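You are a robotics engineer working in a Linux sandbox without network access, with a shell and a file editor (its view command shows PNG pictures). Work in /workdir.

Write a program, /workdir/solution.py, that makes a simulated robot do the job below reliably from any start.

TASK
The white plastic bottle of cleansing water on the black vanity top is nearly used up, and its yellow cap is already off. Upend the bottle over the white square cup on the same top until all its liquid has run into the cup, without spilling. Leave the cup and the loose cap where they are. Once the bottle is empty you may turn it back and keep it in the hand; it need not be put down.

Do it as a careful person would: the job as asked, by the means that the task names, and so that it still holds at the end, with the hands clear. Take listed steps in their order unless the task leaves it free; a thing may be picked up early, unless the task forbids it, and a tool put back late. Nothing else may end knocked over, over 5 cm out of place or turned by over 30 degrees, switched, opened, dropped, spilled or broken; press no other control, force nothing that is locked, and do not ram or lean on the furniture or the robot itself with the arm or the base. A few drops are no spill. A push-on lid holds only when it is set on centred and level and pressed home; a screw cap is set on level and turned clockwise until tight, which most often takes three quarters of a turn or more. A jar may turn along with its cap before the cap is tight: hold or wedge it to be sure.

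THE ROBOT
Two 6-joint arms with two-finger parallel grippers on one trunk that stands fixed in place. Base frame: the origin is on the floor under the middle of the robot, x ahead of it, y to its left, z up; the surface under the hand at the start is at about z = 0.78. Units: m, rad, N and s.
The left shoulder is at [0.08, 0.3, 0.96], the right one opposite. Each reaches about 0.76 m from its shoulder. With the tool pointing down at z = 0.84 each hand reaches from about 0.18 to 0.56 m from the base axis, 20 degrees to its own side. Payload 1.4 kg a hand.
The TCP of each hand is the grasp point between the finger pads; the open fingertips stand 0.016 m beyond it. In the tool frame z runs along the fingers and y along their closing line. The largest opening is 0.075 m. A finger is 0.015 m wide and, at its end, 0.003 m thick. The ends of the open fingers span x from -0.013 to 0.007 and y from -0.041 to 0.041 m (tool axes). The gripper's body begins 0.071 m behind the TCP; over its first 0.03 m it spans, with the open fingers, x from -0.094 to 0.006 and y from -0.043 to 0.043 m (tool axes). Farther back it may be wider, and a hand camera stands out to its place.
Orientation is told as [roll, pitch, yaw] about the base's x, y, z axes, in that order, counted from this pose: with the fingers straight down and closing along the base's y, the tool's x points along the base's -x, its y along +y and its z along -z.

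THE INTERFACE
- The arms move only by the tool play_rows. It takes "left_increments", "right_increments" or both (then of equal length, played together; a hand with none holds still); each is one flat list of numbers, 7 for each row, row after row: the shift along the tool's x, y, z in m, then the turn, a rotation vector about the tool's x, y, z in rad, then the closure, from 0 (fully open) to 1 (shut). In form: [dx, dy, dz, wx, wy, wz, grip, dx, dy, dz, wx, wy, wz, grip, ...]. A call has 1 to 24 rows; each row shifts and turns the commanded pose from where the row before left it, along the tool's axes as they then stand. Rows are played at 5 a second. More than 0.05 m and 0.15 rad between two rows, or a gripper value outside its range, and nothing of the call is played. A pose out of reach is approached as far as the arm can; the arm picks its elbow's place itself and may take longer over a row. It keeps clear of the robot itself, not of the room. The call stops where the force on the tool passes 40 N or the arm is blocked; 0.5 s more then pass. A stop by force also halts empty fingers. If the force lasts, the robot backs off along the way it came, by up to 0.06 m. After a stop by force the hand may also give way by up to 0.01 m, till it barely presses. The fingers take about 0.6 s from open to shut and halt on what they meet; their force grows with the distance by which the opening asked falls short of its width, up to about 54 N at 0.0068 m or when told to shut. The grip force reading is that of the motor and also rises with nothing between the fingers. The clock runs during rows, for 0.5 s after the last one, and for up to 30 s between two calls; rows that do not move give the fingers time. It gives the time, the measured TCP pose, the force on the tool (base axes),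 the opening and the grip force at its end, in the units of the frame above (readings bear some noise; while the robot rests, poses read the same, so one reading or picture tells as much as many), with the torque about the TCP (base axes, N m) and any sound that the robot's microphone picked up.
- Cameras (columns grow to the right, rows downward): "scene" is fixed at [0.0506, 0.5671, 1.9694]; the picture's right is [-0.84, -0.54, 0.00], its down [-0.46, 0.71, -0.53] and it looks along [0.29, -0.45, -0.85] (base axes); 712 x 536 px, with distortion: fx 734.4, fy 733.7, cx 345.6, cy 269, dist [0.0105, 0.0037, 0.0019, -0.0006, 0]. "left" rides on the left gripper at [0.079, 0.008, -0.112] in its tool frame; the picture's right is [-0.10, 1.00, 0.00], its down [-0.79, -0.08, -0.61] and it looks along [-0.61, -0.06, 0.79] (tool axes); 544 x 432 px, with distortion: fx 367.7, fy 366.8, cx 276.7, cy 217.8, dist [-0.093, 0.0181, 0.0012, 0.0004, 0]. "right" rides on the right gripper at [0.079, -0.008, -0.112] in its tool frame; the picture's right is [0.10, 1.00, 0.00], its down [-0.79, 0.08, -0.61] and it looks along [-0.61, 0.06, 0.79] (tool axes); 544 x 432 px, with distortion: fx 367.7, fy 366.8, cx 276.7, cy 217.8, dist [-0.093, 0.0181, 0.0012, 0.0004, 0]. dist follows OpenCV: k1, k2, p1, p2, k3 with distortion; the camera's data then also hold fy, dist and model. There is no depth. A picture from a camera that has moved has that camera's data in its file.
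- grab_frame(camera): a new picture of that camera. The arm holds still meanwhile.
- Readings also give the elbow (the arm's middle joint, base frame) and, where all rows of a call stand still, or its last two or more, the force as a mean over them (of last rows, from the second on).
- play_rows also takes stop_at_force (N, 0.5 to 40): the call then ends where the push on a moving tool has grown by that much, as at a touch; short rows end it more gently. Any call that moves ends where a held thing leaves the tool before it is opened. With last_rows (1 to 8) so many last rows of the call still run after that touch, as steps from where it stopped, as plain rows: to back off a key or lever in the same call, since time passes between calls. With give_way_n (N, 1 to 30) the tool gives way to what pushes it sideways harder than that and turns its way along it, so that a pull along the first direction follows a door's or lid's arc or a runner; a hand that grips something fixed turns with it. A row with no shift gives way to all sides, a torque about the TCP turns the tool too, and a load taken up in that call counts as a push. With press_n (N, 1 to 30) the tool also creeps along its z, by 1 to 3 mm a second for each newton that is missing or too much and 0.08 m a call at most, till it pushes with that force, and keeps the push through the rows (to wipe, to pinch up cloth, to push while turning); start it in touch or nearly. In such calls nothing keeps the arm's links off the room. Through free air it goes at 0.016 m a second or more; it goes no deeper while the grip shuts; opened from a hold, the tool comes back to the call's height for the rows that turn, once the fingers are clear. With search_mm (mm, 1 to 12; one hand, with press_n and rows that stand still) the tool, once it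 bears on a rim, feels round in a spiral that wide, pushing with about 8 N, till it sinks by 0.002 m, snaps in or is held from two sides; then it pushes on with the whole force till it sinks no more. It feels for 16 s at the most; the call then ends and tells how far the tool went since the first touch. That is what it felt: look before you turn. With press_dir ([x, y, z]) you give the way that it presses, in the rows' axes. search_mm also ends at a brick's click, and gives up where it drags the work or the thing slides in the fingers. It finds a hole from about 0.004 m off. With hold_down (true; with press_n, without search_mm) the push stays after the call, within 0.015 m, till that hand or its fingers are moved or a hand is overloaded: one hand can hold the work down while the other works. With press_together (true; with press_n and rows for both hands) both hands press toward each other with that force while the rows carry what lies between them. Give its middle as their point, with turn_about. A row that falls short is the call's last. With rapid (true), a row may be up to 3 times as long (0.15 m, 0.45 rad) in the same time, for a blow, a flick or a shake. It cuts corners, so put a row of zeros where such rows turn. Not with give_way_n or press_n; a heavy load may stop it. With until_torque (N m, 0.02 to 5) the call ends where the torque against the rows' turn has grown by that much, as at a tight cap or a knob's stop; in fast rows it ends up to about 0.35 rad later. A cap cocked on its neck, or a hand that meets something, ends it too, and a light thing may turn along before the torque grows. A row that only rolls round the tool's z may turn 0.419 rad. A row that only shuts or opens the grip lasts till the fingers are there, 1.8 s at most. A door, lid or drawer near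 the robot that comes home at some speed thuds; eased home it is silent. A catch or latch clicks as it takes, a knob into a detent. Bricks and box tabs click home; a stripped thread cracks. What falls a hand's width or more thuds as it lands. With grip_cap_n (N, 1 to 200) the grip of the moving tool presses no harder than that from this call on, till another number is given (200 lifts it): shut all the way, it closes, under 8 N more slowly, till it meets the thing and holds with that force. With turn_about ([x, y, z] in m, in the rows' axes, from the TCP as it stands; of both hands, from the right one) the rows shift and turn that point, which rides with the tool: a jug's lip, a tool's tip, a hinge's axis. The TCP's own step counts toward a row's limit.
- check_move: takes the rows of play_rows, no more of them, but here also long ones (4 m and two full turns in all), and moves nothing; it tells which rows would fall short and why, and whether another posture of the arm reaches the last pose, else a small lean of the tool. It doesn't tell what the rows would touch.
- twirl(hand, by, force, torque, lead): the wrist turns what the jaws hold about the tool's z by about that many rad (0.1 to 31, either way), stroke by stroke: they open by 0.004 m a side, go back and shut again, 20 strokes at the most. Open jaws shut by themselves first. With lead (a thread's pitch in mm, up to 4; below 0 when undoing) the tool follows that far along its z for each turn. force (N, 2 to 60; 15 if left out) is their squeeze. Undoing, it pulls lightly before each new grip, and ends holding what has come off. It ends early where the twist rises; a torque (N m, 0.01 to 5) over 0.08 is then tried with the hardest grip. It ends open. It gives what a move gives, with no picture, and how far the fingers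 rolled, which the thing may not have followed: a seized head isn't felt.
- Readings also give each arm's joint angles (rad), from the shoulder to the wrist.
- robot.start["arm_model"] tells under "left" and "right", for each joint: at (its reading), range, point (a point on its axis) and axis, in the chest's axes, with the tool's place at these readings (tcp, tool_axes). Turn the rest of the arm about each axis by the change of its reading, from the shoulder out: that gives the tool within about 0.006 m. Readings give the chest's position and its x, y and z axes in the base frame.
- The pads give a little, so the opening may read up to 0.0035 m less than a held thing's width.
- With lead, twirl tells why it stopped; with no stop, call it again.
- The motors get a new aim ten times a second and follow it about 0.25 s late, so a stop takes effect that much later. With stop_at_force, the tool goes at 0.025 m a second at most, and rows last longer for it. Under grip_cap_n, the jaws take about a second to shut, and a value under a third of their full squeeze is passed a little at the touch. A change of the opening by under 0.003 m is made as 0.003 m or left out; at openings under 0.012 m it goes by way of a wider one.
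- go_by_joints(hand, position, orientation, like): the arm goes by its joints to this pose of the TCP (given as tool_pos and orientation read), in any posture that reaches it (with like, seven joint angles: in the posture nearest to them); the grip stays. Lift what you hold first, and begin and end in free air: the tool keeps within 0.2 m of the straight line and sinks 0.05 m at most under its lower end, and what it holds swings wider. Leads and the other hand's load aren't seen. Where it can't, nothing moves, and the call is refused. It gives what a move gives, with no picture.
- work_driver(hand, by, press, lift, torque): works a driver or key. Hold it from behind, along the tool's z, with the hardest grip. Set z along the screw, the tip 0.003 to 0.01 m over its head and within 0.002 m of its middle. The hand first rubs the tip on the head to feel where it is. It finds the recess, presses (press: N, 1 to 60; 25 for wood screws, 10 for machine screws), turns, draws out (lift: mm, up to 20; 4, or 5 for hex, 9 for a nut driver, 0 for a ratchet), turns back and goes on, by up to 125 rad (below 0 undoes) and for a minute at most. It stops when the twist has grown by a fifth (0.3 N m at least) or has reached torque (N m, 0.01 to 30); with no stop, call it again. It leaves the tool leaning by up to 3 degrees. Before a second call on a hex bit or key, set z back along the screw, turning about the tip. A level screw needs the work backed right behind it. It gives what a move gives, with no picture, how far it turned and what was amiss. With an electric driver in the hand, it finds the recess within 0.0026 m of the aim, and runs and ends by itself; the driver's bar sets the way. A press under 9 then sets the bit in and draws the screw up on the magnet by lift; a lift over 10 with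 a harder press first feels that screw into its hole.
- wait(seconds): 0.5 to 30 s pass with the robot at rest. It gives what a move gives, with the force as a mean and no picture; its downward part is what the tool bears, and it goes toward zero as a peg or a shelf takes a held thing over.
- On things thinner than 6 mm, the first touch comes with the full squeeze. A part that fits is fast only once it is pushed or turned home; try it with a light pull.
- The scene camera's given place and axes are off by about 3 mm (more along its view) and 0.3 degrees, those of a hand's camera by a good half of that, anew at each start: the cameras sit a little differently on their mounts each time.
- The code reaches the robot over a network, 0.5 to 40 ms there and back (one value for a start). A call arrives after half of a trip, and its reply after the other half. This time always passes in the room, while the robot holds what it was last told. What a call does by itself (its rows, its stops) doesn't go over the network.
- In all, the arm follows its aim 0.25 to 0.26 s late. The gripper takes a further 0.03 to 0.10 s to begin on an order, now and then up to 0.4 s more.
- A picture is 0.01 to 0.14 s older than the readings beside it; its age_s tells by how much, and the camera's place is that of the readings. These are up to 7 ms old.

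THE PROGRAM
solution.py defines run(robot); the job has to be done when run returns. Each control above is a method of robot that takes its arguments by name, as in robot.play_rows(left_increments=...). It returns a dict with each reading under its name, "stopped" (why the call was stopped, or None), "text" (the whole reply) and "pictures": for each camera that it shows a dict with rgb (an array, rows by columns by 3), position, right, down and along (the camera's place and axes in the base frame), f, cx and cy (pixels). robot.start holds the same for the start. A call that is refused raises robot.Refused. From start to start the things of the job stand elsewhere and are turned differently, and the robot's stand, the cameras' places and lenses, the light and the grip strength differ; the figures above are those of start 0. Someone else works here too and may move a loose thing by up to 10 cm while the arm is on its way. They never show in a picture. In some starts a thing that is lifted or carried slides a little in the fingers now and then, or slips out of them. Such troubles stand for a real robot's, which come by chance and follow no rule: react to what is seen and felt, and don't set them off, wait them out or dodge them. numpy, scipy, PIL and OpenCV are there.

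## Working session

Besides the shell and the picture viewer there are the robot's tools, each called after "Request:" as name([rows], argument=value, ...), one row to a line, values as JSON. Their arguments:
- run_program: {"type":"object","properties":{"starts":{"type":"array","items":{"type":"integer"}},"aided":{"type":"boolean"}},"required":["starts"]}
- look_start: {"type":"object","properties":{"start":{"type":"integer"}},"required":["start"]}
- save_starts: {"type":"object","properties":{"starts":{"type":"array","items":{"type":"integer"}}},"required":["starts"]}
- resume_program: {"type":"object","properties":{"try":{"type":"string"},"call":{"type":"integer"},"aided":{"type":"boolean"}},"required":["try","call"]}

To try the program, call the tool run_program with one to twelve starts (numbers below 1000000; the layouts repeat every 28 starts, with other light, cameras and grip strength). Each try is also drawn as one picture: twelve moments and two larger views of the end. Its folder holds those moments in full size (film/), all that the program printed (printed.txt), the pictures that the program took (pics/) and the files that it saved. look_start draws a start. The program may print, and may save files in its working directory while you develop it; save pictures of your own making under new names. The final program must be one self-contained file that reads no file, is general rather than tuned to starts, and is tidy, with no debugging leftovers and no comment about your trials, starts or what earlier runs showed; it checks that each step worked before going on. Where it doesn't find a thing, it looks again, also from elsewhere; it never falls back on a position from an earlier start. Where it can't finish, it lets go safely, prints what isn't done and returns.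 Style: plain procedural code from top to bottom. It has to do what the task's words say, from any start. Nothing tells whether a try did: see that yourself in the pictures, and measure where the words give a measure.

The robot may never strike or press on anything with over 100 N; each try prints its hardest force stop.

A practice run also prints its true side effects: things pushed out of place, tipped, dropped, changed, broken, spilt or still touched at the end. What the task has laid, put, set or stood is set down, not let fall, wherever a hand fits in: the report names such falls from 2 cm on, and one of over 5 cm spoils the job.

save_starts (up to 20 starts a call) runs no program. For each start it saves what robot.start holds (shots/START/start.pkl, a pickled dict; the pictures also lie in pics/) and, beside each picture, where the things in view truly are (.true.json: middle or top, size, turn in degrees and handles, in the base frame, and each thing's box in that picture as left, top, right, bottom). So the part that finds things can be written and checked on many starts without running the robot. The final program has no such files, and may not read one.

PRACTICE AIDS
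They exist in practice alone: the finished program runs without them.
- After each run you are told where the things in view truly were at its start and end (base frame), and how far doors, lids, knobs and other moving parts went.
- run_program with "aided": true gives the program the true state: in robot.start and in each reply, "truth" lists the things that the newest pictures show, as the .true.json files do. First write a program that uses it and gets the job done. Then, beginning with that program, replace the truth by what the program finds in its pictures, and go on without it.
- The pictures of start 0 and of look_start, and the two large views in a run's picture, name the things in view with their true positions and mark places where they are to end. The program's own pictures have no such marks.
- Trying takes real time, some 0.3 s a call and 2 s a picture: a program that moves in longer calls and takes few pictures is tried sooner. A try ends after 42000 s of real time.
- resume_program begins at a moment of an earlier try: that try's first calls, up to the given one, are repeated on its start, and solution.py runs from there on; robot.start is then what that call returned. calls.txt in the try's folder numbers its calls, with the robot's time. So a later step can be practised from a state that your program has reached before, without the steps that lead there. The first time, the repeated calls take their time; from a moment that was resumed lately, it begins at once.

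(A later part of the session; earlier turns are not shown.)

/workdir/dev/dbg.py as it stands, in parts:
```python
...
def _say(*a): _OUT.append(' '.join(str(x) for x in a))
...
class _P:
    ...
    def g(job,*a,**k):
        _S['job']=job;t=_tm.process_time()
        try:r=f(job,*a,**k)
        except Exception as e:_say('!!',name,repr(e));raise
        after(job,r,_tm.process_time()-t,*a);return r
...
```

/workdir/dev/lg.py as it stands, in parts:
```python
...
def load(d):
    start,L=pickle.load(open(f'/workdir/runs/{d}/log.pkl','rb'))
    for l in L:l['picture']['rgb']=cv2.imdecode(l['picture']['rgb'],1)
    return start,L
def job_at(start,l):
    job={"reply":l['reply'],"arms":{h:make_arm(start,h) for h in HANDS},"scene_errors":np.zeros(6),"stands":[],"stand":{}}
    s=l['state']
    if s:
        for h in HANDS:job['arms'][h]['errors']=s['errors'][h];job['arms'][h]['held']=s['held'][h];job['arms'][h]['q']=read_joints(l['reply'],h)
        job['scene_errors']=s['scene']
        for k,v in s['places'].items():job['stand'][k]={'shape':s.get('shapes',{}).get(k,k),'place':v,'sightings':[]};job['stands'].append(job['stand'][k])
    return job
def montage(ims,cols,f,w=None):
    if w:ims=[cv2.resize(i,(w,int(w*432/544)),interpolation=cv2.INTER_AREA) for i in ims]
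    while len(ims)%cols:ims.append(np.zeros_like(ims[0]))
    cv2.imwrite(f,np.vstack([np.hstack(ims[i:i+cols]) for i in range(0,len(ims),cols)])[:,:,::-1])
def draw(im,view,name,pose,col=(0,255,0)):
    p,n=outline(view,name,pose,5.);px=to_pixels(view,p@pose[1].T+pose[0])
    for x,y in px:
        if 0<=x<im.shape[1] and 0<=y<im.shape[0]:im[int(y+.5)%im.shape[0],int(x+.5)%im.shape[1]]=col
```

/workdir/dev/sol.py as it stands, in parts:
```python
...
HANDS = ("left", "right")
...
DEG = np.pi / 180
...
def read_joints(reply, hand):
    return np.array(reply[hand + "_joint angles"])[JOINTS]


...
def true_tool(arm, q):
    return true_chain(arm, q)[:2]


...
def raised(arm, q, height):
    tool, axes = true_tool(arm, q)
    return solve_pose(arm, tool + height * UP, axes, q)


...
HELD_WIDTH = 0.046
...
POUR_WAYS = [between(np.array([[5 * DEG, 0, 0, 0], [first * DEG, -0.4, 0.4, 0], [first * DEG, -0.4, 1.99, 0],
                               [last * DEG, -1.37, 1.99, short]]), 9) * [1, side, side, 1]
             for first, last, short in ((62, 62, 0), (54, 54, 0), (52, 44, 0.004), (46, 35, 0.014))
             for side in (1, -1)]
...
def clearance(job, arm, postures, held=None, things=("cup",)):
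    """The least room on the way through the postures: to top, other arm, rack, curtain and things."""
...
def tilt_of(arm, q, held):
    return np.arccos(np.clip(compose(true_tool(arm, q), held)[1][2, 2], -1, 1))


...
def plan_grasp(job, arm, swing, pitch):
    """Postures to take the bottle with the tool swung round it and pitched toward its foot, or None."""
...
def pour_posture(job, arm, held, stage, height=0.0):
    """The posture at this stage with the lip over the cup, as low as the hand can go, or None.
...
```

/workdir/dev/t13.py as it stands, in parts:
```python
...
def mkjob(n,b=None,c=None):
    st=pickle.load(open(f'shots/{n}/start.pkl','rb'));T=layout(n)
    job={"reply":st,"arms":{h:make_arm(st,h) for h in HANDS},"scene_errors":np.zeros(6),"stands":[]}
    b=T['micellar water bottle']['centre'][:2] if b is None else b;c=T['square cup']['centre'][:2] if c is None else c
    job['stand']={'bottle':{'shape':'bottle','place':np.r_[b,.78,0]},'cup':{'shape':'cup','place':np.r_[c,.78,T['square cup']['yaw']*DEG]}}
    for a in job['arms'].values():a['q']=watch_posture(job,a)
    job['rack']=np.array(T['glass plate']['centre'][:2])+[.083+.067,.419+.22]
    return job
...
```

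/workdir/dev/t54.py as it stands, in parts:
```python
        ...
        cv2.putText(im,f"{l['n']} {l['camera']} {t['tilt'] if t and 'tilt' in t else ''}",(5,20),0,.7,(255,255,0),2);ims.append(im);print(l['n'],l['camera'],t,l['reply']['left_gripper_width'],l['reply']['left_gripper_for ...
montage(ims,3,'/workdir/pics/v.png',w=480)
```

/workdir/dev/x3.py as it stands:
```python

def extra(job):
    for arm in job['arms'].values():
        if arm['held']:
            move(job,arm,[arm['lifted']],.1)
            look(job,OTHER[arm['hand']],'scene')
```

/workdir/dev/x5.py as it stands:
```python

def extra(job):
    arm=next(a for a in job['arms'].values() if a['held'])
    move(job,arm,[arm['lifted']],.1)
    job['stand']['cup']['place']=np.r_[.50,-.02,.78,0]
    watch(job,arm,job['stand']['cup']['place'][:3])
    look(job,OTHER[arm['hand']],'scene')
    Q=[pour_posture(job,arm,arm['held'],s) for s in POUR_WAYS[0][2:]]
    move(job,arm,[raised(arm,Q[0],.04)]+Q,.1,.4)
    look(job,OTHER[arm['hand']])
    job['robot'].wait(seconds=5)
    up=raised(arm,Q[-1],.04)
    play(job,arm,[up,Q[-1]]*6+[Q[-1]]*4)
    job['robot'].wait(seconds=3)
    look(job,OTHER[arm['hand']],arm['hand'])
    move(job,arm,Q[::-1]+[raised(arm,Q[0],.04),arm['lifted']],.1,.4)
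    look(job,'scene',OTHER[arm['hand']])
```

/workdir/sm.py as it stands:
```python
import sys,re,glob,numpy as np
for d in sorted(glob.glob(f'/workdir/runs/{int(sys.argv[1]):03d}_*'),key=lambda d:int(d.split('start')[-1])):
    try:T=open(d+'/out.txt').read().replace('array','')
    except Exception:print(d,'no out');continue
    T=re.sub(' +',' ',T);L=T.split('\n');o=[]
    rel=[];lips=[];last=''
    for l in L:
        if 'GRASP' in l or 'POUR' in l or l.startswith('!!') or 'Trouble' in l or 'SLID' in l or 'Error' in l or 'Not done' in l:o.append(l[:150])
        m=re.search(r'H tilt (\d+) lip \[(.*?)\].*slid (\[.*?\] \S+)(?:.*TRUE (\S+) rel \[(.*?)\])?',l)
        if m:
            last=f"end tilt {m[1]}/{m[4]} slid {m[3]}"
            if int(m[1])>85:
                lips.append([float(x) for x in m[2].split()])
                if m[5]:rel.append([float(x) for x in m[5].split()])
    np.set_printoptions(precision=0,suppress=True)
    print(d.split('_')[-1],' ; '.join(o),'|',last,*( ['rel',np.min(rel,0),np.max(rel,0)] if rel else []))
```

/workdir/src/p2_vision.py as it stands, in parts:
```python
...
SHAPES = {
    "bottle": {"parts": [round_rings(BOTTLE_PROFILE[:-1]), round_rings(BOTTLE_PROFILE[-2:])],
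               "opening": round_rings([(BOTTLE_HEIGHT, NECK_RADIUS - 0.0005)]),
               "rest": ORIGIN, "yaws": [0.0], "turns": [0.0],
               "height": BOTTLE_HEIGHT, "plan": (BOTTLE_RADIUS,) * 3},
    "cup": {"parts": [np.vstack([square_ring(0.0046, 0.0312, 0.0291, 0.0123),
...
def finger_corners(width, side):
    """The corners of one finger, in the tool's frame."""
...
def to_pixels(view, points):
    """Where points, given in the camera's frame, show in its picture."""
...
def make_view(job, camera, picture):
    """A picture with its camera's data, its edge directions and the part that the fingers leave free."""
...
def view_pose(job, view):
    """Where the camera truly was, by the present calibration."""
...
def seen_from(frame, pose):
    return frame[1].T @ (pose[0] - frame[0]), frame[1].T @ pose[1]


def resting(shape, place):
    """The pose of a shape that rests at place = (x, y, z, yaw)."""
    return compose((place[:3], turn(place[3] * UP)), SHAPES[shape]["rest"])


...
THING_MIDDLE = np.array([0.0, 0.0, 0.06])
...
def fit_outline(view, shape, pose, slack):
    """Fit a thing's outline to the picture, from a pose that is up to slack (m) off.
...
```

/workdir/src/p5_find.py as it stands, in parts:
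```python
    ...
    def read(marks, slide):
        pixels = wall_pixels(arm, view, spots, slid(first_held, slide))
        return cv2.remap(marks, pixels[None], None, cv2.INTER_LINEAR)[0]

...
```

View /workdir/runs/026_start63/film.png

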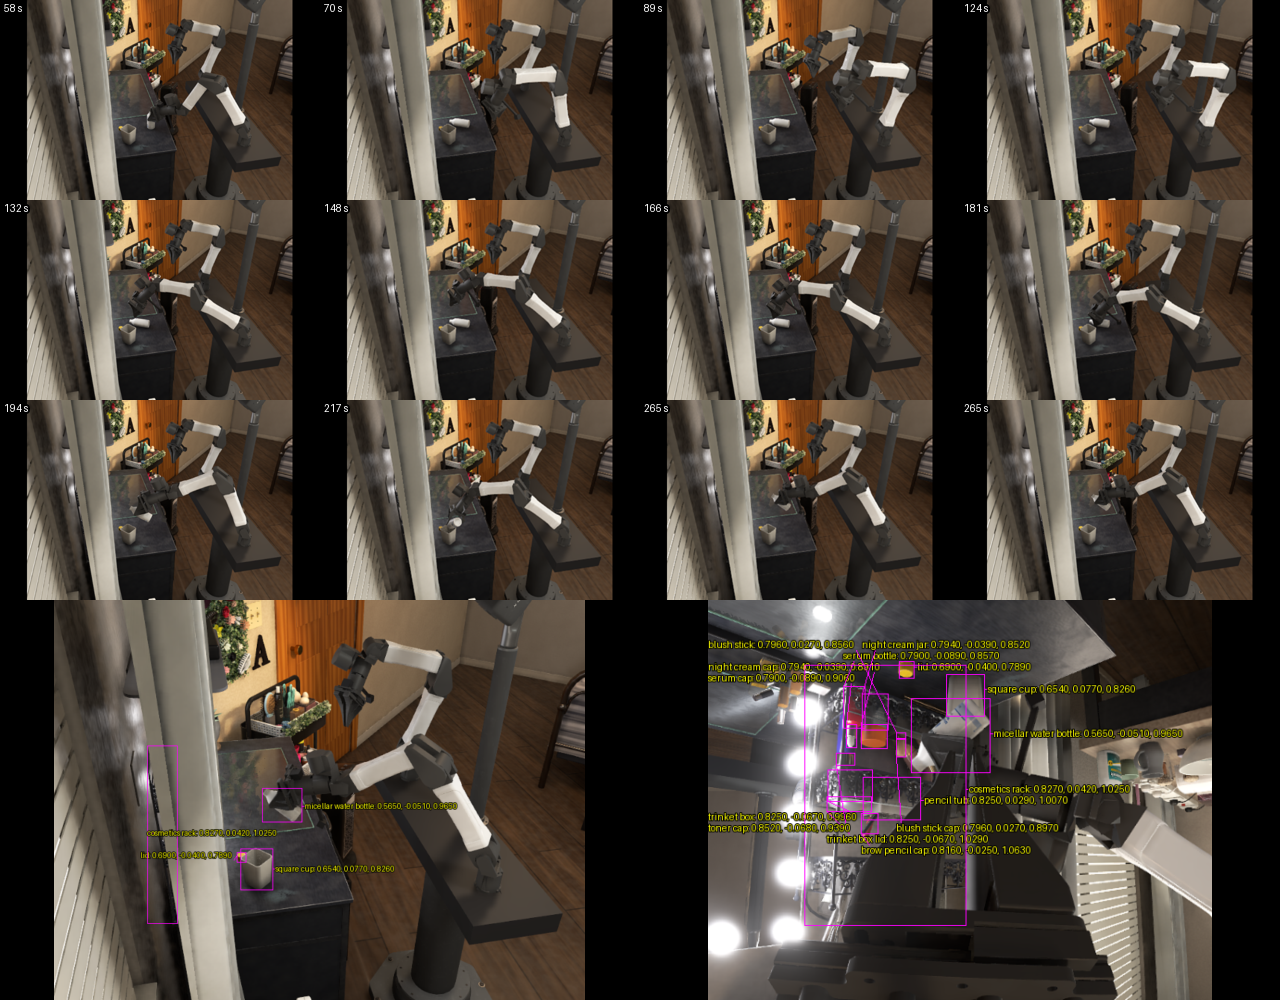

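```bash
cd /workdir && cp -r src src_rescue_ok && sed -i 's/POUR_WAYS\[0\]\[2:\]/POUR_WAYS[0][9:]/' dev/x5.py && python - <<'E'
import sys;sys.path.insert(0,'/workdir/dev')
from t13 import *
job=mkjob(7);arm=job['arms']['left'];g=plan_grasp(job,arm,0,20*DEG);job['stand']['cup']['place']=np.r_[.5,-.02,.78,0]
Q=[pour_posture(job,arm,g['held'],s) for s in POUR_WAYS[0][9:]]
print([None if q is None else round(tilt_of(arm,q,g['held'])/DEG) for q in Q],clearance(job,arm,Q,g['held'],()),raised(arm,Q[0],.04),raised(arm,Q[-1],.04))
E
cat dev/sol.py dev/dbg.py dev/x5.py > solution.py
```

```text
[56, 62, 68, 74, 79, 85, 90, 94, 98, 101, 107, 112, 117, 122, 128, 133, 139, 144, 150] 0.07682577487523512 [0.54 0.62 1.2  0.83 1.17 0.4 ] [0.34 0.91 1.14 0.6  0.2  1.99]
```

Request:
run_program(starts=[91], aided=true)

```text
start 91: the program ran to its end; ended at 169 s after 103 calls; force stops 0; side effects: none; picture: runs/027_start91/film.png
truly, at the start (base frame, m): micellar water bottle middle [0.505, -0.025, 0.846], turned 9.0 degrees; square cup middle [0.654, 0.077, 0.826], turned 132.0 degrees; wide vanity drawer middle [0.522, -0.307, 0.682], slid to 0.024 (shut 0.0, open 0.281); blush palette lid middle [0.454, -0.225, 0.662], turned to -0.0 degrees (shut 0.0, open 130.0); contour palette lid middle [0.463, -0.375, 0.662], turned to -0.0 degrees (shut 0.0, open 130.0); glass plate middle [0.607, -0.459, 0.782], turned -88.0 degrees; top vanity drawer middle [0.542, 0.032, 0.653], slid to 0.0 (shut 0.0, open 0.281); lid middle [0.69, -0.04, 0.789], turned -90.0 degrees; foundation cap middle [0.792, 0.158, 0.911], turned -90.0 degrees; foundation bottle middle [0.792, 0.158, 0.862], turned -90.0 degrees; mirror colour key middle [0.797, -0.42,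 0.789], slid to -0.0 (shut 0.0, open 0.002); wedge perfume bottle middle [0.817, -0.232, 0.822], turned -90.0 degrees; cuticle oil cap middle [0.816, -0.191, 0.864], turned -90.0 degrees; cuticle oil bottle middle [0.816, -0.191, 0.834], turned -90.0 degrees; concealer tube cap middle [0.796, 0.106, 0.913], turned -90.0 degrees; serum cap middle [0.79, -0.089, 0.906], turned -90.0 degrees
truly, at the end (base frame, m): micellar water bottle middle [0.505, -0.026, 0.973], turned 9.0 degrees; square cup middle [0.654, 0.077, 0.826], turned 132.0 degrees; lid middle [0.69, -0.04, 0.789], turned -90.0 degrees; serum cap middle [0.79, -0.089, 0.906], turned -90.0 degrees; night cream cap middle [0.794, -0.039, 0.891], turned -90.0 degrees; eye pencil middle [0.798, 0.056, 1.026], turned -90.0 degrees; blush stick cap middle [0.796, 0.027, 0.897], turned -90.0 degrees; brow pencil middle [0.816, 0.005, 1.021], turned -90.0 degrees; night cream jar middle [0.794, -0.039, 0.852], turned -90.0 degrees; serum bottle middle [0.79, -0.089, 0.857], turned -90.0 degrees; brow pencil cap middle [0.816, -0.025, 1.063], turned -90.0 degrees; trinket box middle [0.825, -0.067, 0.996], turned -90.0 degrees; blush stick middle [0.796, 0.027, 0.856], turned -90.0 degrees; pencil tub middle [0.825, 0.029, 1.007], turned -90.0 degrees; concealer tube cap middle [0.796, 0.106, 0.913], turned -90.0 degrees; trinket box lid middle [0.825, -0.067, 1.029], turned to -0.0 degrees (shut 0.0, open 95.0)
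truly, parts that move: wide vanity drawer slides from 0 (shut) to 281 (open) mm: 24 at the start, 24 to 24 on the way, 24 at the end; blush palette lid turns from 0 (shut) to 130 (open) degrees: -0 at the start, -0 to -0 on the way, -0 at the end; contour palette lid turns from 0 (shut) to 130 (open) degrees: -0 at the start, -0 to -0 on the way, -0 at the end; top vanity drawer slides from 0 (shut) to 281 (open) mm: 0 at the start, 0 to 0 on the way, 0 at the end; mirror colour key slides from 0 (shut) to 2 (open) mm: -0 at the start, -0 to -0 on the way, -0 at the end; mirror power key slides from 0 (shut) to 2 (open) mm: -0 at the start, -0 to -0 on the way, -0 at the end; trinket box lid turns from 0 (shut) to 95 (open) degrees: -0 at the start, -0 to -0 on the way, -0 at the end; palette lid turns from 0 (shut) to 130 (open) degrees: -0 at the start, -0 to -0 on the way, -0 at the end
Done: the bottle was upended over the cup and has drained.
```

```bash
cd /workdir && python sm.py 27 | cut -c1-400; cat > dev/t56.py <<'E'
import sys;sys.path.insert(0,'/workdir/dev')
from lg import *
start,L=load(sys.argv[1]);k=int(sys.argv[2])
ims=[]
for l in L[-k:]:
    if l['camera']!='scene':
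        im=np.ascontiguousarray(l['picture']['rgb'][::-1,::-1]).copy();t=l['truth']['bottle']
        cv2.putText(im,f"{l['n']} {l['camera']} {t.get('tilt') if t else ''}",(5,20),0,.7,(255,255,0),2);ims.append(im)
montage(ims,3,'/workdir/pics/v.png')
E
python dev/t56.py 027_start91 8
```

```text
start91 [21 t26] GRASP left 0 20 7.3 ; [50 t72] POUR [ 46. -22.9 53.3 0. ] [ 35. -78.5 114. 0.8] 16 | end tilt 139/139 slid [-0.1 -0. ] -0.3 rel [-2.  1.  0.] [0. 4. 2.]
```

View /workdir/pics/v.png

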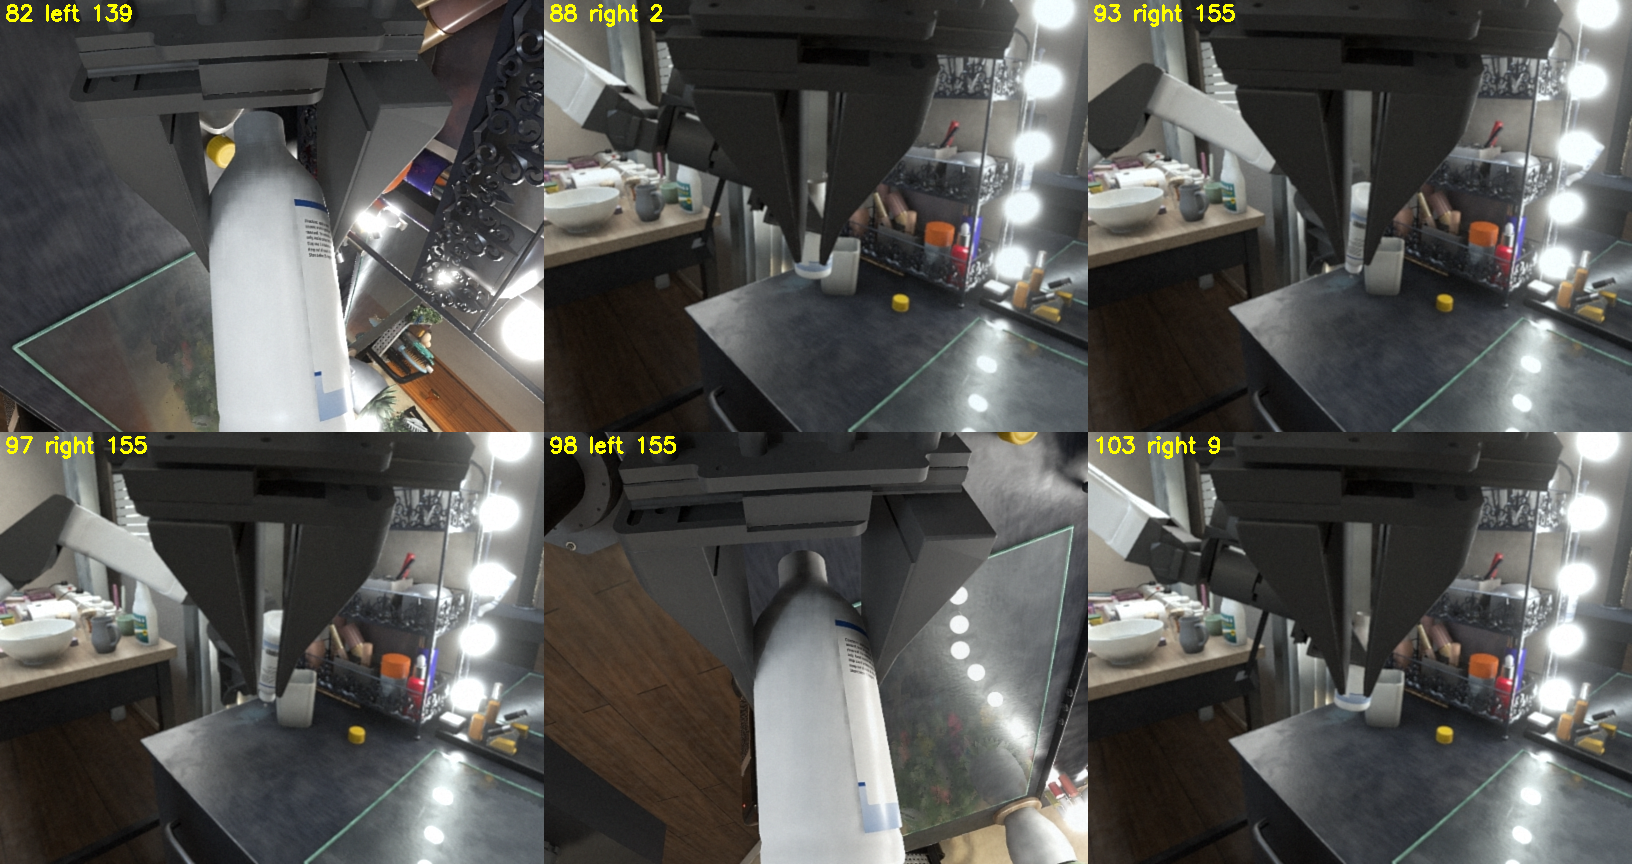

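```bash
cd /workdir && cat > dev/x7.py <<'E'

_C={}
def _fake(job,name,d):
    old=job['stand'][name];new={'shape':old['shape'],'place':old['place']+np.r_[d,0,0.3 if name=='cup' else 0],'sightings':[]}
    job['stand'][name]=new;job['stands'].append(new);_say('!!FAKE',name,d)
_hm=has_moved
def has_moved(job,views,needed=None):
    k='held' if 'bottle' not in job['stand'] else 'free';_C[k]=_C.get(k,0)+1
    if k=='free' and _C[k]==2:_fake(job,'bottle',[.05,-.08])
    if k=='free' and _C[k]==5:_fake(job,'bottle',[-.03,.03])
    r=_hm(job,views,needed)
    if k=='held' and _C[k]==1:_fake(job,'cup',[-.06,-.07])
    return r
_cm=cup_was_moved
def cup_was_moved(job,views):
    _C['c']=_C.get('c',0)+1
    if _C['c']==2:_fake(job,'cup',[-.05,.06])
    return _cm(job,views)
E
cat dev/sol.py dev/dbg.py dev/x7.py dev/x3.py > solution.py
```

```text
(no output)
```

Request:
run_program(starts=[58,69,73], aided=true)

```text
start 58: the program ran to its end; ended at 192 s after 121 calls; force stops 0; side effects: spilled 36 ml or g; something was spilt; picture: runs/028_start58/film.png
truly, at the start (base frame, m): micellar water bottle middle [0.62, -0.068, 0.846], turned -66.0 degrees; square cup middle [0.535, 0.054, 0.826], turned -164.0 degrees; contour palette lid middle [0.463, -0.325, 0.662], turned to -0.0 degrees (shut 0.0, open 130.0); wide vanity drawer middle [0.522, -0.257, 0.682], slid to 0.024 (shut 0.0, open 0.281); glass plate middle [0.607, -0.409, 0.782], turned -88.0 degrees; blush palette lid middle [0.454, -0.175, 0.662], turned to -0.0 degrees (shut 0.0, open 130.0); top vanity drawer middle [0.542, 0.082, 0.653], slid to 0.0 (shut 0.0, open 0.281); end vanity drawer middle [0.548, -0.624, 0.682], slid to 0.0 (shut 0.0, open 0.281); mirror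 colour key middle [0.797, -0.37, 0.789], slid to -0.0 (shut 0.0, open 0.002); lid middle [0.69, 0.01, 0.789], turned -90.0 degrees; mirror power key middle [0.797, -0.406, 0.789], slid to -0.0 (shut 0.0, open 0.002); concealer tube cap middle [0.796, 0.156, 0.913], turned -90.0 degrees; mirror dimmer key middle [0.797, -0.442, 0.789], slid to -0.0 (shut 0.0, open 0.002); concealer tube middle [0.796, 0.126, 0.866], turned -90.0 degrees; wedge perfume bottle middle [0.817, -0.182, 0.822], turned -90.0 degrees
truly, at the end (base frame, m): micellar water bottle middle [0.621, -0.064, 0.972], turned -61.0 degrees; square cup middle [0.535, 0.054, 0.826], turned -164.0 degrees; serum cap middle [0.79, -0.039, 0.906], turned -90.0 degrees; night cream cap middle [0.794, 0.011, 0.891], turned -90.0 degrees; trinket box middle [0.825, -0.017, 0.996], turned -90.0 degrees; lid middle [0.69, 0.01, 0.789], turned -90.0 degrees; trinket box lid middle [0.825, -0.017, 1.029], turned to -0.0 degrees (shut 0.0, open 95.0); serum bottle middle [0.79, -0.039, 0.857], turned -90.0 degrees; night cream jar middle [0.794, 0.011, 0.852], turned -90.0 degrees; blush stick cap middle [0.796, 0.077, 0.897], turned -90.0 degrees; toner cap middle [0.852, -0.018, 0.939], turned -90.0 degrees; eye pencil middle [0.798, 0.106, 1.026], turned -90.0 degrees; lip gloss middle [0.834, 0.048, 1.024], turned -90.0 degrees; pencil tub middle [0.825, 0.079, 1.007], turned -90.0 degrees; lash case lid middle [0.817, -0.099, 0.818], turned to -0.0 degrees (shut 0.0, open 100.0); cosmetics rack middle [0.827, 0.092, 1.025], turned -90.0 degrees
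truly, parts that move: contour palette lid turns from 0 (shut) to 130 (open) degrees: -0 at the start, -0 to -0 on the way, -0 at the end; wide vanity drawer slides from 0 (shut) to 281 (open) mm: 24 at the start, 24 to 24 on the way, 24 at the end; blush palette lid turns from 0 (shut) to 130 (open) degrees: -0 at the start, -0 to -0 on the way, -0 at the end; top vanity drawer slides from 0 (shut) to 281 (open) mm: 0 at the start, 0 to 0 on the way, 0 at the end; end vanity drawer slides from 0 (shut) to 281 (open) mm: 0 at the start, 0 to 0 on the way, 0 at the end; mirror colour key slides from 0 (shut) to 2 (open) mm: -0 at the start, -0 to -0 on the way, -0 at the end; mirror power key slides from 0 (shut) to 2 (open) mm: -0 at the start, -0 to -0 on the way, -0 at the end; mirror dimmer key slides from 0 (shut) to 2 (open) mm: -0 at the start, -0 to -0 on the way, -0 at the end
Done: the bottle was upended over the cup and has drained.

start 69: the program ran to its end; ended at 213 s after 139 calls; force stops 0; side effects: none; picture: runs/028_start69/film.png
truly, at the start (base frame, m): micellar water bottle middle [0.504, -0.006, 0.846], turned 2.0 degrees; square cup middle [0.572, 0.193, 0.826], turned -166.0 degrees; contour palette lid middle [0.513, -0.325, 0.662], turned to -0.0 degrees (shut 0.0, open 130.0); wide vanity drawer middle [0.572, -0.257, 0.682], slid to 0.024 (shut 0.0, open 0.281); blush palette lid middle [0.504, -0.175, 0.662], turned to -0.0 degrees (shut 0.0, open 130.0); glass plate middle [0.657, -0.409, 0.782], turned -88.0 degrees; top vanity drawer middle [0.592, 0.082, 0.653], slid to 0.0 (shut 0.0, open 0.281); end vanity drawer middle [0.598, -0.624, 0.682], slid to 0.0 (shut 0.0, open 0.281)
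truly, at the end (base frame, m): micellar water bottle middle [0.506, -0.007, 0.978], turned 2.0 degrees; square cup middle [0.572, 0.193, 0.826], turned -166.0 degrees; lid middle [0.74, 0.01, 0.789], turned -90.0 degrees; serum cap middle [0.84, -0.039, 0.906], turned -90.0 degrees; night cream cap middle [0.844, 0.011, 0.891], turned -90.0 degrees; top vanity drawer middle [0.592, 0.082, 0.653], slid to 0.0 (shut 0.0, open 0.281); eye pencil middle [0.848, 0.106, 1.026], turned -90.0 degrees; blush stick cap middle [0.846, 0.077, 0.897], turned -90.0 degrees; blush palette lid middle [0.504, -0.175, 0.662], turned to -0.0 degrees (shut 0.0, open 130.0); serum bottle middle [0.84, -0.039, 0.857], turned -90.0 degrees; night cream jar middle [0.844, 0.011, 0.852], turned -90.0 degrees; trinket box middle [0.875, -0.017, 0.996], turned -90.0 degrees; brow pencil cap middle [0.866, 0.025, 1.063], turned -90.0 degrees; trinket box lid middle [0.875, -0.017, 1.029], turned to -0.0 degrees (shut 0.0, open 95.0); blush stick middle [0.846, 0.077, 0.856], turned -90.0 degrees; pencil tub middle [0.875, 0.079, 1.007], turned -90.0 degrees
truly, parts that move: contour palette lid turns from 0 (shut) to 130 (open) degrees: -0 at the start, -0 to -0 on the way, -0 at the end; wide vanity drawer slides from 0 (shut) to 281 (open) mm: 24 at the start, 24 to 24 on the way, 24 at the end; blush palette lid turns from 0 (shut) to 130 (open) degrees: -0 at the start, -0 to -0 on the way, -0 at the end; top vanity drawer slides from 0 (shut) to 281 (open) mm: 0 at the start, 0 to 0 on the way, 0 at the end; end vanity drawer slides from 0 (shut) to 281 (open) mm: 0 at the start, 0 to 0 on the way, 0 at the end; second vanity drawer slides from 0 (shut) to 281 (open) mm: 0 at the start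, 0 to 0 on the way, 0 at the end; lash case lid turns from 0 (shut) to 100 (open) degrees: -0 at the start, -0 to -0 on the way, -0 at the end; trinket box lid turns from 0 (shut) to 95 (open) degrees: -0 at the start, -0 to -0 on the way, -0 at the end
Done: the bottle was upended over the cup and has drained.

start 73: the program ran to its end; ended at 198 s after 125 calls; force stops 0; side effects: spilled 36 ml or g; something was spilt; picture: runs/028_start73/film.png
truly, at the start (base frame, m): micellar water bottle middle [0.632, -0.061, 0.846], turned -158.0 degrees; square cup middle [0.433, 0.104, 0.826], turned -36.0 degrees; wide vanity drawer middle [0.472, -0.257, 0.682], slid to 0.024 (shut 0.0, open 0.281); glass plate middle [0.557, -0.409, 0.782], turned -88.0 degrees; contour palette lid middle [0.413, -0.325, 0.662], turned to -0.0 degrees (shut 0.0, open 130.0); blush palette lid middle [0.404, -0.175, 0.662], turned to -0.0 degrees (shut 0.0, open 130.0); top vanity drawer middle [0.492, 0.082, 0.653], slid to 0.0 (shut 0.0, open 0.281); foundation cap middle [0.742, 0.208, 0.911], turned -90.0 degrees; foundation bottle middle [0.742, 0.208, 0.862], turned -90.0 degrees; mirror colour key middle [0.747, -0.37, 0.789], slid to -0.0 (shut 0.0, open 0.002); concealer tube cap middle [0.746, 0.156, 0.913], turned -90.0 degrees; mirror power key middle [0.747, -0.406, 0.789], slid to -0.0 (shut 0.0, open 0.002); lid middle [0.64, 0.01, 0.789], turned -90.0 degrees; mirror dimmer key middle [0.747, -0.442, 0.789], slid to -0.0 (shut 0.0, open 0.002); wedge perfume bottle middle [0.767, -0.182, 0.822], turned -90.0 degrees; concealer tube middle [0.746, 0.126, 0.866], turned -90.0 degrees
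truly, at the end (base frame, m): micellar water bottle middle [0.638, -0.046, 0.955], turned -172.0 degrees; square cup middle [0.433, 0.104, 0.826], turned -36.0 degrees; serum cap middle [0.74, -0.039, 0.906], turned -90.0 degrees; trinket box middle [0.775, -0.017, 0.996], turned -90.0 degrees; trinket box lid middle [0.775, -0.017, 1.029], turned to -0.0 degrees (shut 0.0, open 95.0); night cream cap middle [0.744, 0.011, 0.891], turned -90.0 degrees; serum bottle middle [0.74, -0.039, 0.857], turned -90.0 degrees; brow pencil cap middle [0.766, 0.025, 1.063], turned -90.0 degrees; toner cap middle [0.802, -0.018, 0.939], turned -90.0 degrees; night cream jar middle [0.744, 0.011, 0.852], turned -90.0 degrees; lip gloss middle [0.784, 0.048, 1.024], turned -90.0 degrees; blush stick cap middle [0.746, 0.077, 0.897], turned -90.0 degrees; eye pencil middle [0.748, 0.106, 1.026], turned -90.0 degrees; pencil tub middle [0.775, 0.079, 1.007], turned -90.0 degrees; lip gloss cap middle [0.784, 0.033, 1.069], turned -90.0 degrees; lid middle [0.64, 0.01, 0.789], turned -90.0 degrees
truly, parts that move: wide vanity drawer slides from 0 (shut) to 281 (open) mm: 24 at the start, 24 to 24 on the way, 24 at the end; contour palette lid turns from 0 (shut) to 130 (open) degrees: -0 at the start, -0 to -0 on the way, -0 at the end; blush palette lid turns from 0 (shut) to 130 (open) degrees: -0 at the start, -0 to -0 on the way, -0 at the end; top vanity drawer slides from 0 (shut) to 281 (open) mm: 0 at the start, 0 to 0 on the way, 0 at the end; mirror colour key slides from 0 (shut) to 2 (open) mm: -0 at the start, -0 to -0 on the way, -0 at the end; mirror power key slides from 0 (shut) to 2 (open) mm: -0 at the start, -0 to -0 on the way, -0 at the end; mirror dimmer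 key slides from 0 (shut) to 2 (open) mm: -0 at the start, -0 to -0 on the way, -0 at the end; end vanity drawer slides from 0 (shut) to 281 (open) mm: 0 at the start, 0 to 0 on the way, 0 at the end
Done: the bottle was upended over the cup and has drained.
```

```bash
cd /workdir && for s in 58 73; do echo == $s; awk '/FAKE cup/{f=1} f' runs/028_start$s/out.txt | sed 's/array//g' | cut -c1-150 | head -24; done; echo; grep -n "FAKE\|GRASP\|Trouble\|POUR" runs/028_start69/out.txt | cut -c1-120
```

```text
== 58
!!FAKE cup [-0.06, -0.07]
  settled [-0.1  0.9  0. ]
[79 t123] H tilt 64 lip [ -1.7 -11.6 137.4] miss 0.9 slid [0. 0.] -0.0 fit 0.97 w 46.4  TRUE 64 rel [60.1 67.8  4. ]
[79 t123]  locate cup #9 l0.56/1.2 s0.83/1.4 0.6s
  adjust {'cup': ([ 1.2, -2.5])} 2.3s
  settled [-0.1 -0.8  1.2]
[83 t129] H tilt 65 lip [  1.  -13.5 136. ] miss 1.4 slid [0. 0.] 0.0 fit 0.96 w 46.4  TRUE 65 rel [1.8 0.4 3.2]
[83 t129]  locate cup #9 r0.90/3.1 l0.55/0.8 s0.83/0.8 0.0s
  adjust {'cup': ([ 2.4, -1.4])} 3.1s
[83 t129] POUR [ 54.   22.9 -43.2   0. ] [  54.    78.5 -114.     0. ] 17
[86 t136] H tilt 65 lip [  1.3 -12.9  52.8] miss 1.3 slid [0. 0.] -0.0 fit 0.96 w 46.4  TRUE 65 rel [ 0.3 -2.1  3.6]
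[86 t136]  locate cup #9 l0.55/1.0 0.4s
[89 t139] H tilt 71 lip [  1.7 -12.8  49.3] miss 1.7 slid [0. 0.] -0.0 fit 0.97 w 46.4  TRUE 71 rel [ 1.5 -1.9  1.8]
!!FAKE cup [-0.05, 0.06]
[89 t139]  locate cup NOT FOUND
[92 t144] H tilt 78 lip [  7.9 -13.5  35.9] miss 2.3 slid [0. 0.] -0.0 fit 0.97 w 46.4  TRUE 77 rel [ 51.5 -60.8   2.3]
[92 t144]  locate cup NOT FOUND
[95 t148] H tilt 83 lip [  5.  -12.1  27.9] miss 2.8 slid [0. 0.] -0.1 fit 0.97 w 46.4  TRUE 83 rel [ 50.6 -61.    3.4]
[95 t148]  locate cup NOT FOUND
[98 t154] H tilt 122 lip [10.3 -4.9 27. ] miss 0.7 slid [0. 0.] -0.1 fit 0.97 w 46.4  TRUE 122 rel [ 51.3 -59.8   4.2]
[98 t154]  locate cup NOT FOUND
[101 t157] H tilt 128 lip [10.4 -2.5 37.1] miss 4.3 slid [0. 0.] -0.1 fit 0.97 w 46.4  TRUE 128 rel [ 49.8 -58.8   4.5]
[101 t157]  locate cup NOT FOUND
[104 t160] H tilt 133 lip [ 7.7 -6.4 39.1] miss 1.8 slid [0. 0.] -0.1 fit 0.97 w 46.4  TRUE 133 rel [ 49.9 -59.4   3.8]
== 73
!!FAKE cup [-0.06, -0.07]
  settled [-0.2 -0.2  1.8]
[79 t121] H tilt 62 lip [  1.7 -12.1 134.8] miss 1.9 slid [12.1  9.5] -1.0 fit 0.87 w 44.9  TRUE 62 rel [60.5 69.6  0.5]
[79 t121]  locate cup #7 l0.66/9.3 0.6s
  adjust {'cup': ([ 1.4, -2.2])} 2.6s
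  settled [ 1.   0.6 -1.4]
[84 t132] H tilt 66 lip [-11.5   3.4 128.3] miss 1.8 slid [12.1  9.4] -1.2 fit 0.87 w 44.9  TRUE 65 rel [2.9 3.1 1.6]
[84 t132]  locate cup #7 r0.89/3.7 l0.66/0.7 0.0s
  adjust {'cup': ([ 1.5, -0.8])} 2.9s
[84 t132] POUR [ 54.  -22.9  43.2   0. ] [ 54.  -78.5 114.    0. ] 17
[87 t138] H tilt 62 lip [-12.1   0.2  55.7] miss 4.5 slid [11.8 11. ] -7.9 fit 0.83 w 44.9 SLID TRUE 61 rel [2.  2.6 0.6]
[87 t138]  locate cup #7 r0.94/2.7 0.5s
[90 t142] H tilt 68 lip [-13.    5.   46.2] miss 2.1 slid [11.8 11. ] -7.9 fit 0.83 w 44.9  TRUE 67 rel [0.2 3.1 1.2]
!!FAKE cup [-0.05, 0.06]
[90 t142]  locate cup NOT FOUND
[93 t146] H tilt 73 lip [-12.1   4.3  40.5] miss 2.9 slid [11.8 10.9] -8.0 fit 0.84 w 44.9  TRUE 72 rel [ 48.9 -55.    2.4]
[93 t146]  locate cup NOT FOUND
[96 t150] H tilt 79 lip [-11.6   8.2  37. ] miss 2.3 slid [11.8 10.8] -8.1 fit 0.84 w 44.9  TRUE 78 rel [ 49.  -55.    2.6]
[96 t150]  locate cup NOT FOUND
[99 t154] H tilt 84 lip [-11.2   9.   29.1] miss 1.5 slid [11.8 10.7] -8.2 fit 0.84 w 44.9  TRUE 83 rel [ 49.3 -56.    2.7]
[99 t154]  locate cup NOT FOUND
[102 t158] H tilt 88 lip [-9.1 11.1 20. ] miss 1.6 slid [11.8 10.7] -8.2 fit 0.83 w 44.9  TRUE 87 rel [ 50.7 -56.3   3.5]
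[102 t158]  locate cup NOT FOUND
[105 t162] H tilt 120 lip [-8.2 11.  28.2] miss 2.0 slid [11.8 10.7] -8.2 fit 0.84 w 44.9  TRUE 119 rel [ 51.2 -57.2   3.6]

5:[21 t25] GRASP left 0 20 5.5
10:!!FAKE bottle [0.05, -0.08]
14:[33 t58] GRASP left 0 20 5.4
23:!!FAKE bottle [-0.03, 0.03]
27:[51 t84] GRASP left 0 20 5.5
43:!!FAKE cup [-0.06, -0.07]
52:[83 t127] POUR [ 62.   22.9 -33.    0. ] [  62.    78.5 -114.     0. ] 18
56:!!FAKE cup [-0.05, 0.06]
65:[98 t146] POUR [ 62.   22.9 -33.    0. ] [  62.    78.5 -114.     0. ] 18
```

```bash
cd /workdir && grep " H tilt" runs/028_start73/out.txt | sed 's/ \+/ /g' | cut -c1-125 | sed -n '1,2p;11,30p'; python - <<'E'
import glob,re
for d in sorted(glob.glob('/workdir/runs/0[12][0-9]_*')):
    if d.split('/')[-1]<'014':continue
    try:T=open(d+'/out.txt').read()
    except Exception:continue
    if 'POUR' not in T:continue
    L=T[T.index('POUR'):].split('\n');o=[]
    for a,b in zip(L,L[1:]):
        m=re.search(r'H tilt (\d+)',a)
        if m and 'locate cup' in b:
            o.append(m[1]+':'+('--' if 'NOT' in b else ''.join(re.findall(r' ([lrs])0\.',b))+re.findall(r'[lrs]0(\.\d\d)',b+' s0.00')[0]))
    print(d.split('/')[-1],' '.join(o[:13]))
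E
```

```text
[74 t113] H tilt 1 lip [ 207.2 -157.1 134. ] miss 12.1 slid [12.7 6.8] -0.1 fit 0.89 w 45.9 SLID TRUE 1 rel [-0.6 0.3 2.3]
[79 t121] H tilt 62 lip [ 1.7 -12.1 134.8] miss 1.9 slid [12.1 9.5] -1.0 fit 0.87 w 44.9 TRUE 62 rel [60.5 69.6 0.5]
[108 t165] H tilt 125 lip [-6.3 9.8 38.9] miss 1.8 slid [11.8 10.7] -8.2 fit 0.84 w 44.9 TRUE 124 rel [ 52.8 -58.3 4. ]
[111 t168] H tilt 131 lip [-5.7 8.4 48.1] miss 1.1 slid [11.8 10.7] -8.2 fit 0.84 w 44.9 TRUE 130 rel [ 52. -58.8 3.1]
[114 t171] H tilt 136 lip [-5.2 7.9 59.5] miss 1.9 slid [11.8 10.7] -8.2 fit 0.84 w 44.9 TRUE 135 rel [ 52.7 -57.7 3.5]
[117 t174] H tilt 141 lip [-5.9 6. 61.9] miss 1.2 slid [11.8 10.7] -8.2 fit 0.84 w 44.9 TRUE 140 rel [ 54.8 -58. 3.7]
[119 t183] H tilt 141 lip [-5.9 6. 61.9] miss 1.2 slid [11.8 10.7] -8.2 fit 0.84 w 44.9 TRUE 140 rel [ 54.8 -58. 3.7]
014_start30 65:-- 71:-- 77:-- 83:-- 89:-- 94:-- 99:-- 103:-- 107:-- 112:-- 117:-- 122:l.53 128:l.58
014_start31 66:r.59 70:-- 77:-- 84:r.53 89:r.57 94:r.62 99:r.73 104:r.84 109:r.84 114:r.83 118:r.82 122:r.83 127:r.83
014_start33 68:r.84 75:-- 81:-- 86:-- 92:-- 98:-- 102:-- 106:-- 110:-- 115:-- 120:-- 125:l.54 130:l.55
014_start36 65:r.73 70:r.76 77:r.78 82:r.77 87:r.79 93:r.79 97:r.77 101:r.77 104:r.77 109:r.78 114:r.74 119:r.68 125:r.68
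014_start38 64:r.77 71:r.77 78:r.77 85:r.72 91:r.73 97:r.73 102:r.75 107:r.80 111:r.79 116:r.75 121:r.71 126:r.71 131:r.70
014_start43 63:r.84 69:r.85 76:r.85 64:r.83 88:r.81 73:r.77 77:r.82 63:lrs.82 62:lrs.84 62:r.86 68:r.86 75:r.85 64:r.84
014_start44 62:lr.81 68:r.53 74:r.48 79:-- 85:r.55 90:-- 94:-- 98:-- 101:r.52 107:r.64 111:r.70 116:r.70 121:r.78
015_start33 
016_start33 
017_start44 63:lr.69 69:r.55 75:-- 81:r.49 86:r.54 91:-- 95:-- 98:-- 103:-- 108:r.59 113:r.60 118:r.69 123:r.71
018_start26 61:lr.90 68:lr.87 76:r.54 82:-- 89:r.54 95:r.57 100:r.63 105:r.78 110:r.77 115:r.85 119:r.83 124:r.84 128:r.84
018_start36 64:r.77 70:r.80 76:r.80 82:r.78 87:r.75 92:r.74 97:r.76 101:r.78 103:r.78 108:r.70 113:r.58 119:r.52 124:r.52
018_start39 67:r.86 73:-- 80:-- 86:-- 92:-- 97:-- 101:-- 106:-- 111:-- 116:-- 121:l.53 125:l.54 131:l.54
018_start43 62:r.83 69:r.84 76:r.84 82:r.79 88:r.79 93:r.77 98:r.78 103:r.74 107:r.70 113:r.60 118:r.62 123:r.61 128:r.59
018_start44 63:lr.73 70:r.52 75:-- 81:r.53 86:r.60 91:-- 95:-- 99:-- 102:r.50 107:r.56 112:r.60 117:r.64 123:r.69
018_start7 65:lr.97 71:-- 79:-- 86:-- 91:r.52 97:-- 102:r.58 106:r.59 112:r.62 116:r.77 121:r.81 125:r.82 129:r.82
019_start36 64:r.76 71:r.76 76:r.78 82:r.76 88:r.75 93:r.75 97:r.76 101:r.80 104:r.79 108:r.70 114:r.58 119:r.57 125:r.59
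019_start43 63:r.82 69:r.82 76:r.83 82:r.81 88:r.78 94:r.78 99:r.78 104:r.73 108:r.72 114:r.68 119:r.64 124:r.64 128:r.69
019_start44 64:r.57 70:r.52 75:r.49 81:r.48 86:r.61 91:-- 95:-- 99:-- 102:-- 107:r.49 112:r.56 117:r.59 122:r.68
019_start7 66:r.50 72:-- 79:-- 85:-- 91:r.52 97:r.50 103:r.61 107:r.59 112:r.64 116:r.77 121:r.82 125:r.83 129:r.85
020_start36 
020_start43 
021_start35 64:l.93 70:-- 77:-- 83:-- 123:r.83 127:r.83 131:r.83 134:r.84 137:r.83
021_start46 65:r.70 71:r.69 76:r.69 82:r.70 88:r.65 124:-- 130:r.53 135:r.52 141:r.54 146:-- 152:--
021_start48 61:lr.84 68:r.83 75:r.84 81:r.83 88:r.82 122:r.67 127:r.69 133:r.68 138:r.66 142:r.64 147:r.64
021_start54 66:lr.94 73:-- 81:-- 88:r.51 124:r.80 128:r.81 131:r.80 134:r.81 137:r.81 139:r.82
021_start55 65:rl.92 70:-- 77:-- 83:-- 88:-- 124:-- 130:l.50 135:l.57 142:l.57 147:l.57 152:l.57
022_start35 65:lr.94 72:-- 78:-- 85:-- 121:r.80 125:r.82 129:r.83 133:r.83 136:r.83 139:r.84
022_start37 67:r.76 73:r.77 79:r.75 85:r.76 123:r.63 128:r.64 133:r.63 138:r.62 143:r.59 148:r.59
025_start63 63:r.68 71:r.64 77:r.63 82:r.63 126:r.63 132:r.65 139:r.66 144:r.65 150:r.67
026_start63 66:r.80 71:r.80 77:r.80 84:r.78 124:r.76 131:r.70 137:r.79 143:r.78 150:r.77 156:r.75 160:r.80 164:r.55 167:--
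027_start91 66:r.51 72:-- 79:-- 86:-- 122:r.83 126:r.83 130:r.84 133:r.84 136:r.84 139:r.84
028_start58 65:l.55 78:-- 83:-- 122:-- 128:-- 133:-- 139:-- 144:-- 149:--
028_start69 62:r.64 62:lrs.91 62:lrs.92 62:r.64 68:r.63 74:r.65 80:r.68 86:r.67 124:r.60 130:r.59 135:r.59 141:r.60 146:r.55
028_start73 62:r.94 73:-- 79:-- 84:-- 88:-- 120:-- 125:-- 131:-- 136:-- 141:--
```

```bash
cd /workdir && cat > dev/t57.py <<'E'
import sys,glob,os;sys.path.insert(0,'/workdir/dev')
from lg import *
np.set_printoptions(precision=2,suppress=True,linewidth=220)
def hide(job,view,arm):
    q=read_joints(job['reply'],arm['hand']);tool=seen_from(view_pose(job,view),true_tool(arm,q))
    mask=np.zeros_like(view['free'])
    box=np.array([[x,y,z] for x in(-.094,.008) for y in(-.05,.05) for z in(-.056,-.2)])
    parts=[box,finger_corners(HELD_WIDTH,1),finger_corners(HELD_WIDTH,-1)]+[p@arm['held'][1].T+arm['held'][0] for p in SHAPES['bottle']['parts']]
    for c in parts:cv2.fillConvexPoly(mask,cv2.convexHull(to_pixels(view,c@tool[1].T+tool[0]).astype(np.int32)),1)
    return mask
ims=[]
for d in sys.argv[1:]:
    start,L=load(d);o=[]
    for l in L:
        s=l['state'];c=l['camera']
        h=[h for h in HANDS if s and s['held'][h] is not None]
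        if not h or c in(h[0],'scene'):continue
        job=job_at(start,l);arm=job['arms'][h[0]];t=tilt_of(arm,arm['q'],arm['held'])/DEG
        if not 68<t<90:continue
        v=make_view(job,c,l['picture']);m=hide(job,v,arm);P=seen_from(view_pose(job,v),resting('cup',s['places']['cup']))
        f0=fit_outline(v,'cup',P,.008)
        im=np.ascontiguousarray(l['picture']['rgb']).copy();im[(m>0)|(v['free']==0),0]=140;draw(im,v,'cup',P)
        v['free']&=1-m;v['edges']*=v['free'][...,None]
        f=fit_outline(v,'cup',P,.008)
        o.append(f"{t:.0f}:{f0['score'] if f0 else -1:.2f}>"+(f"{f['score']:.2f}/{f['shown']:.2f}" if f else '--'))
        x,y=to_pixels(v,P[0]+P[1]@THING_MIDDLE).astype(int);last=cv2.copyMakeBorder(im,110,110,110,110,0)[y:y+220,x:x+220][::-1,::-1]
    print(d,' '.join(o));ims.append(cv2.resize(last,(330,330)))
montage(ims,4,'/workdir/pics/v.png')
E
python dev/t57.py 021_start35 021_start46 021_start54 021_start55 027_start91 018_start39 019_start44 018_start26 014_start30 014_start33 028_start58 028_start73
```

```text
021_start35 70:0.37>0.82/0.50 77:0.37>0.83/0.51 83:0.47>0.82/0.51
021_start46 71:0.69>0.69/1.00 76:0.69>0.69/1.00 82:0.70>0.71/0.94 88:0.65>0.71/0.91
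021_start54 73:0.47>0.83/0.54 81:0.47>0.83/0.57 88:0.51>0.87/0.54
021_start55 71:0.47>0.60/0.76 77:0.40>0.61/0.66 83:0.31>0.60/0.53 88:0.23>0.56/0.41
027_start91 72:0.37>0.83/0.48 79:0.32>0.83/0.49 86:0.41>0.84/0.48
018_start39 73:0.30>0.42/0.61 80:0.19>0.48/0.53 86:0.27>0.49/0.52
019_start44 70:0.52>0.82/0.66 75:0.49>0.87/0.56 81:0.48>0.88/0.49 86:0.61>0.86/0.57
018_start26 68:0.60>0.85/0.70 76:0.54>0.86/0.59 82:0.47>0.87/0.58 89:0.54>0.85/0.63
014_start30 71:0.30>0.59/0.54 77:0.22>0.55/0.49 83:0.29>0.48/0.50 88:0.30>0.47/0.37
014_start33 75:0.32>0.62/0.58 81:0.27>0.62/0.50 87:0.27>0.52/0.48
028_start58 71:0.55>0.55/1.00 78:0.15>0.17/0.91 84:0.20>0.17/0.89
028_start73 73:0.02>0.08/0.46 79:0.00>0.08/0.38 84:0.05>-- 88:0.06>--
```

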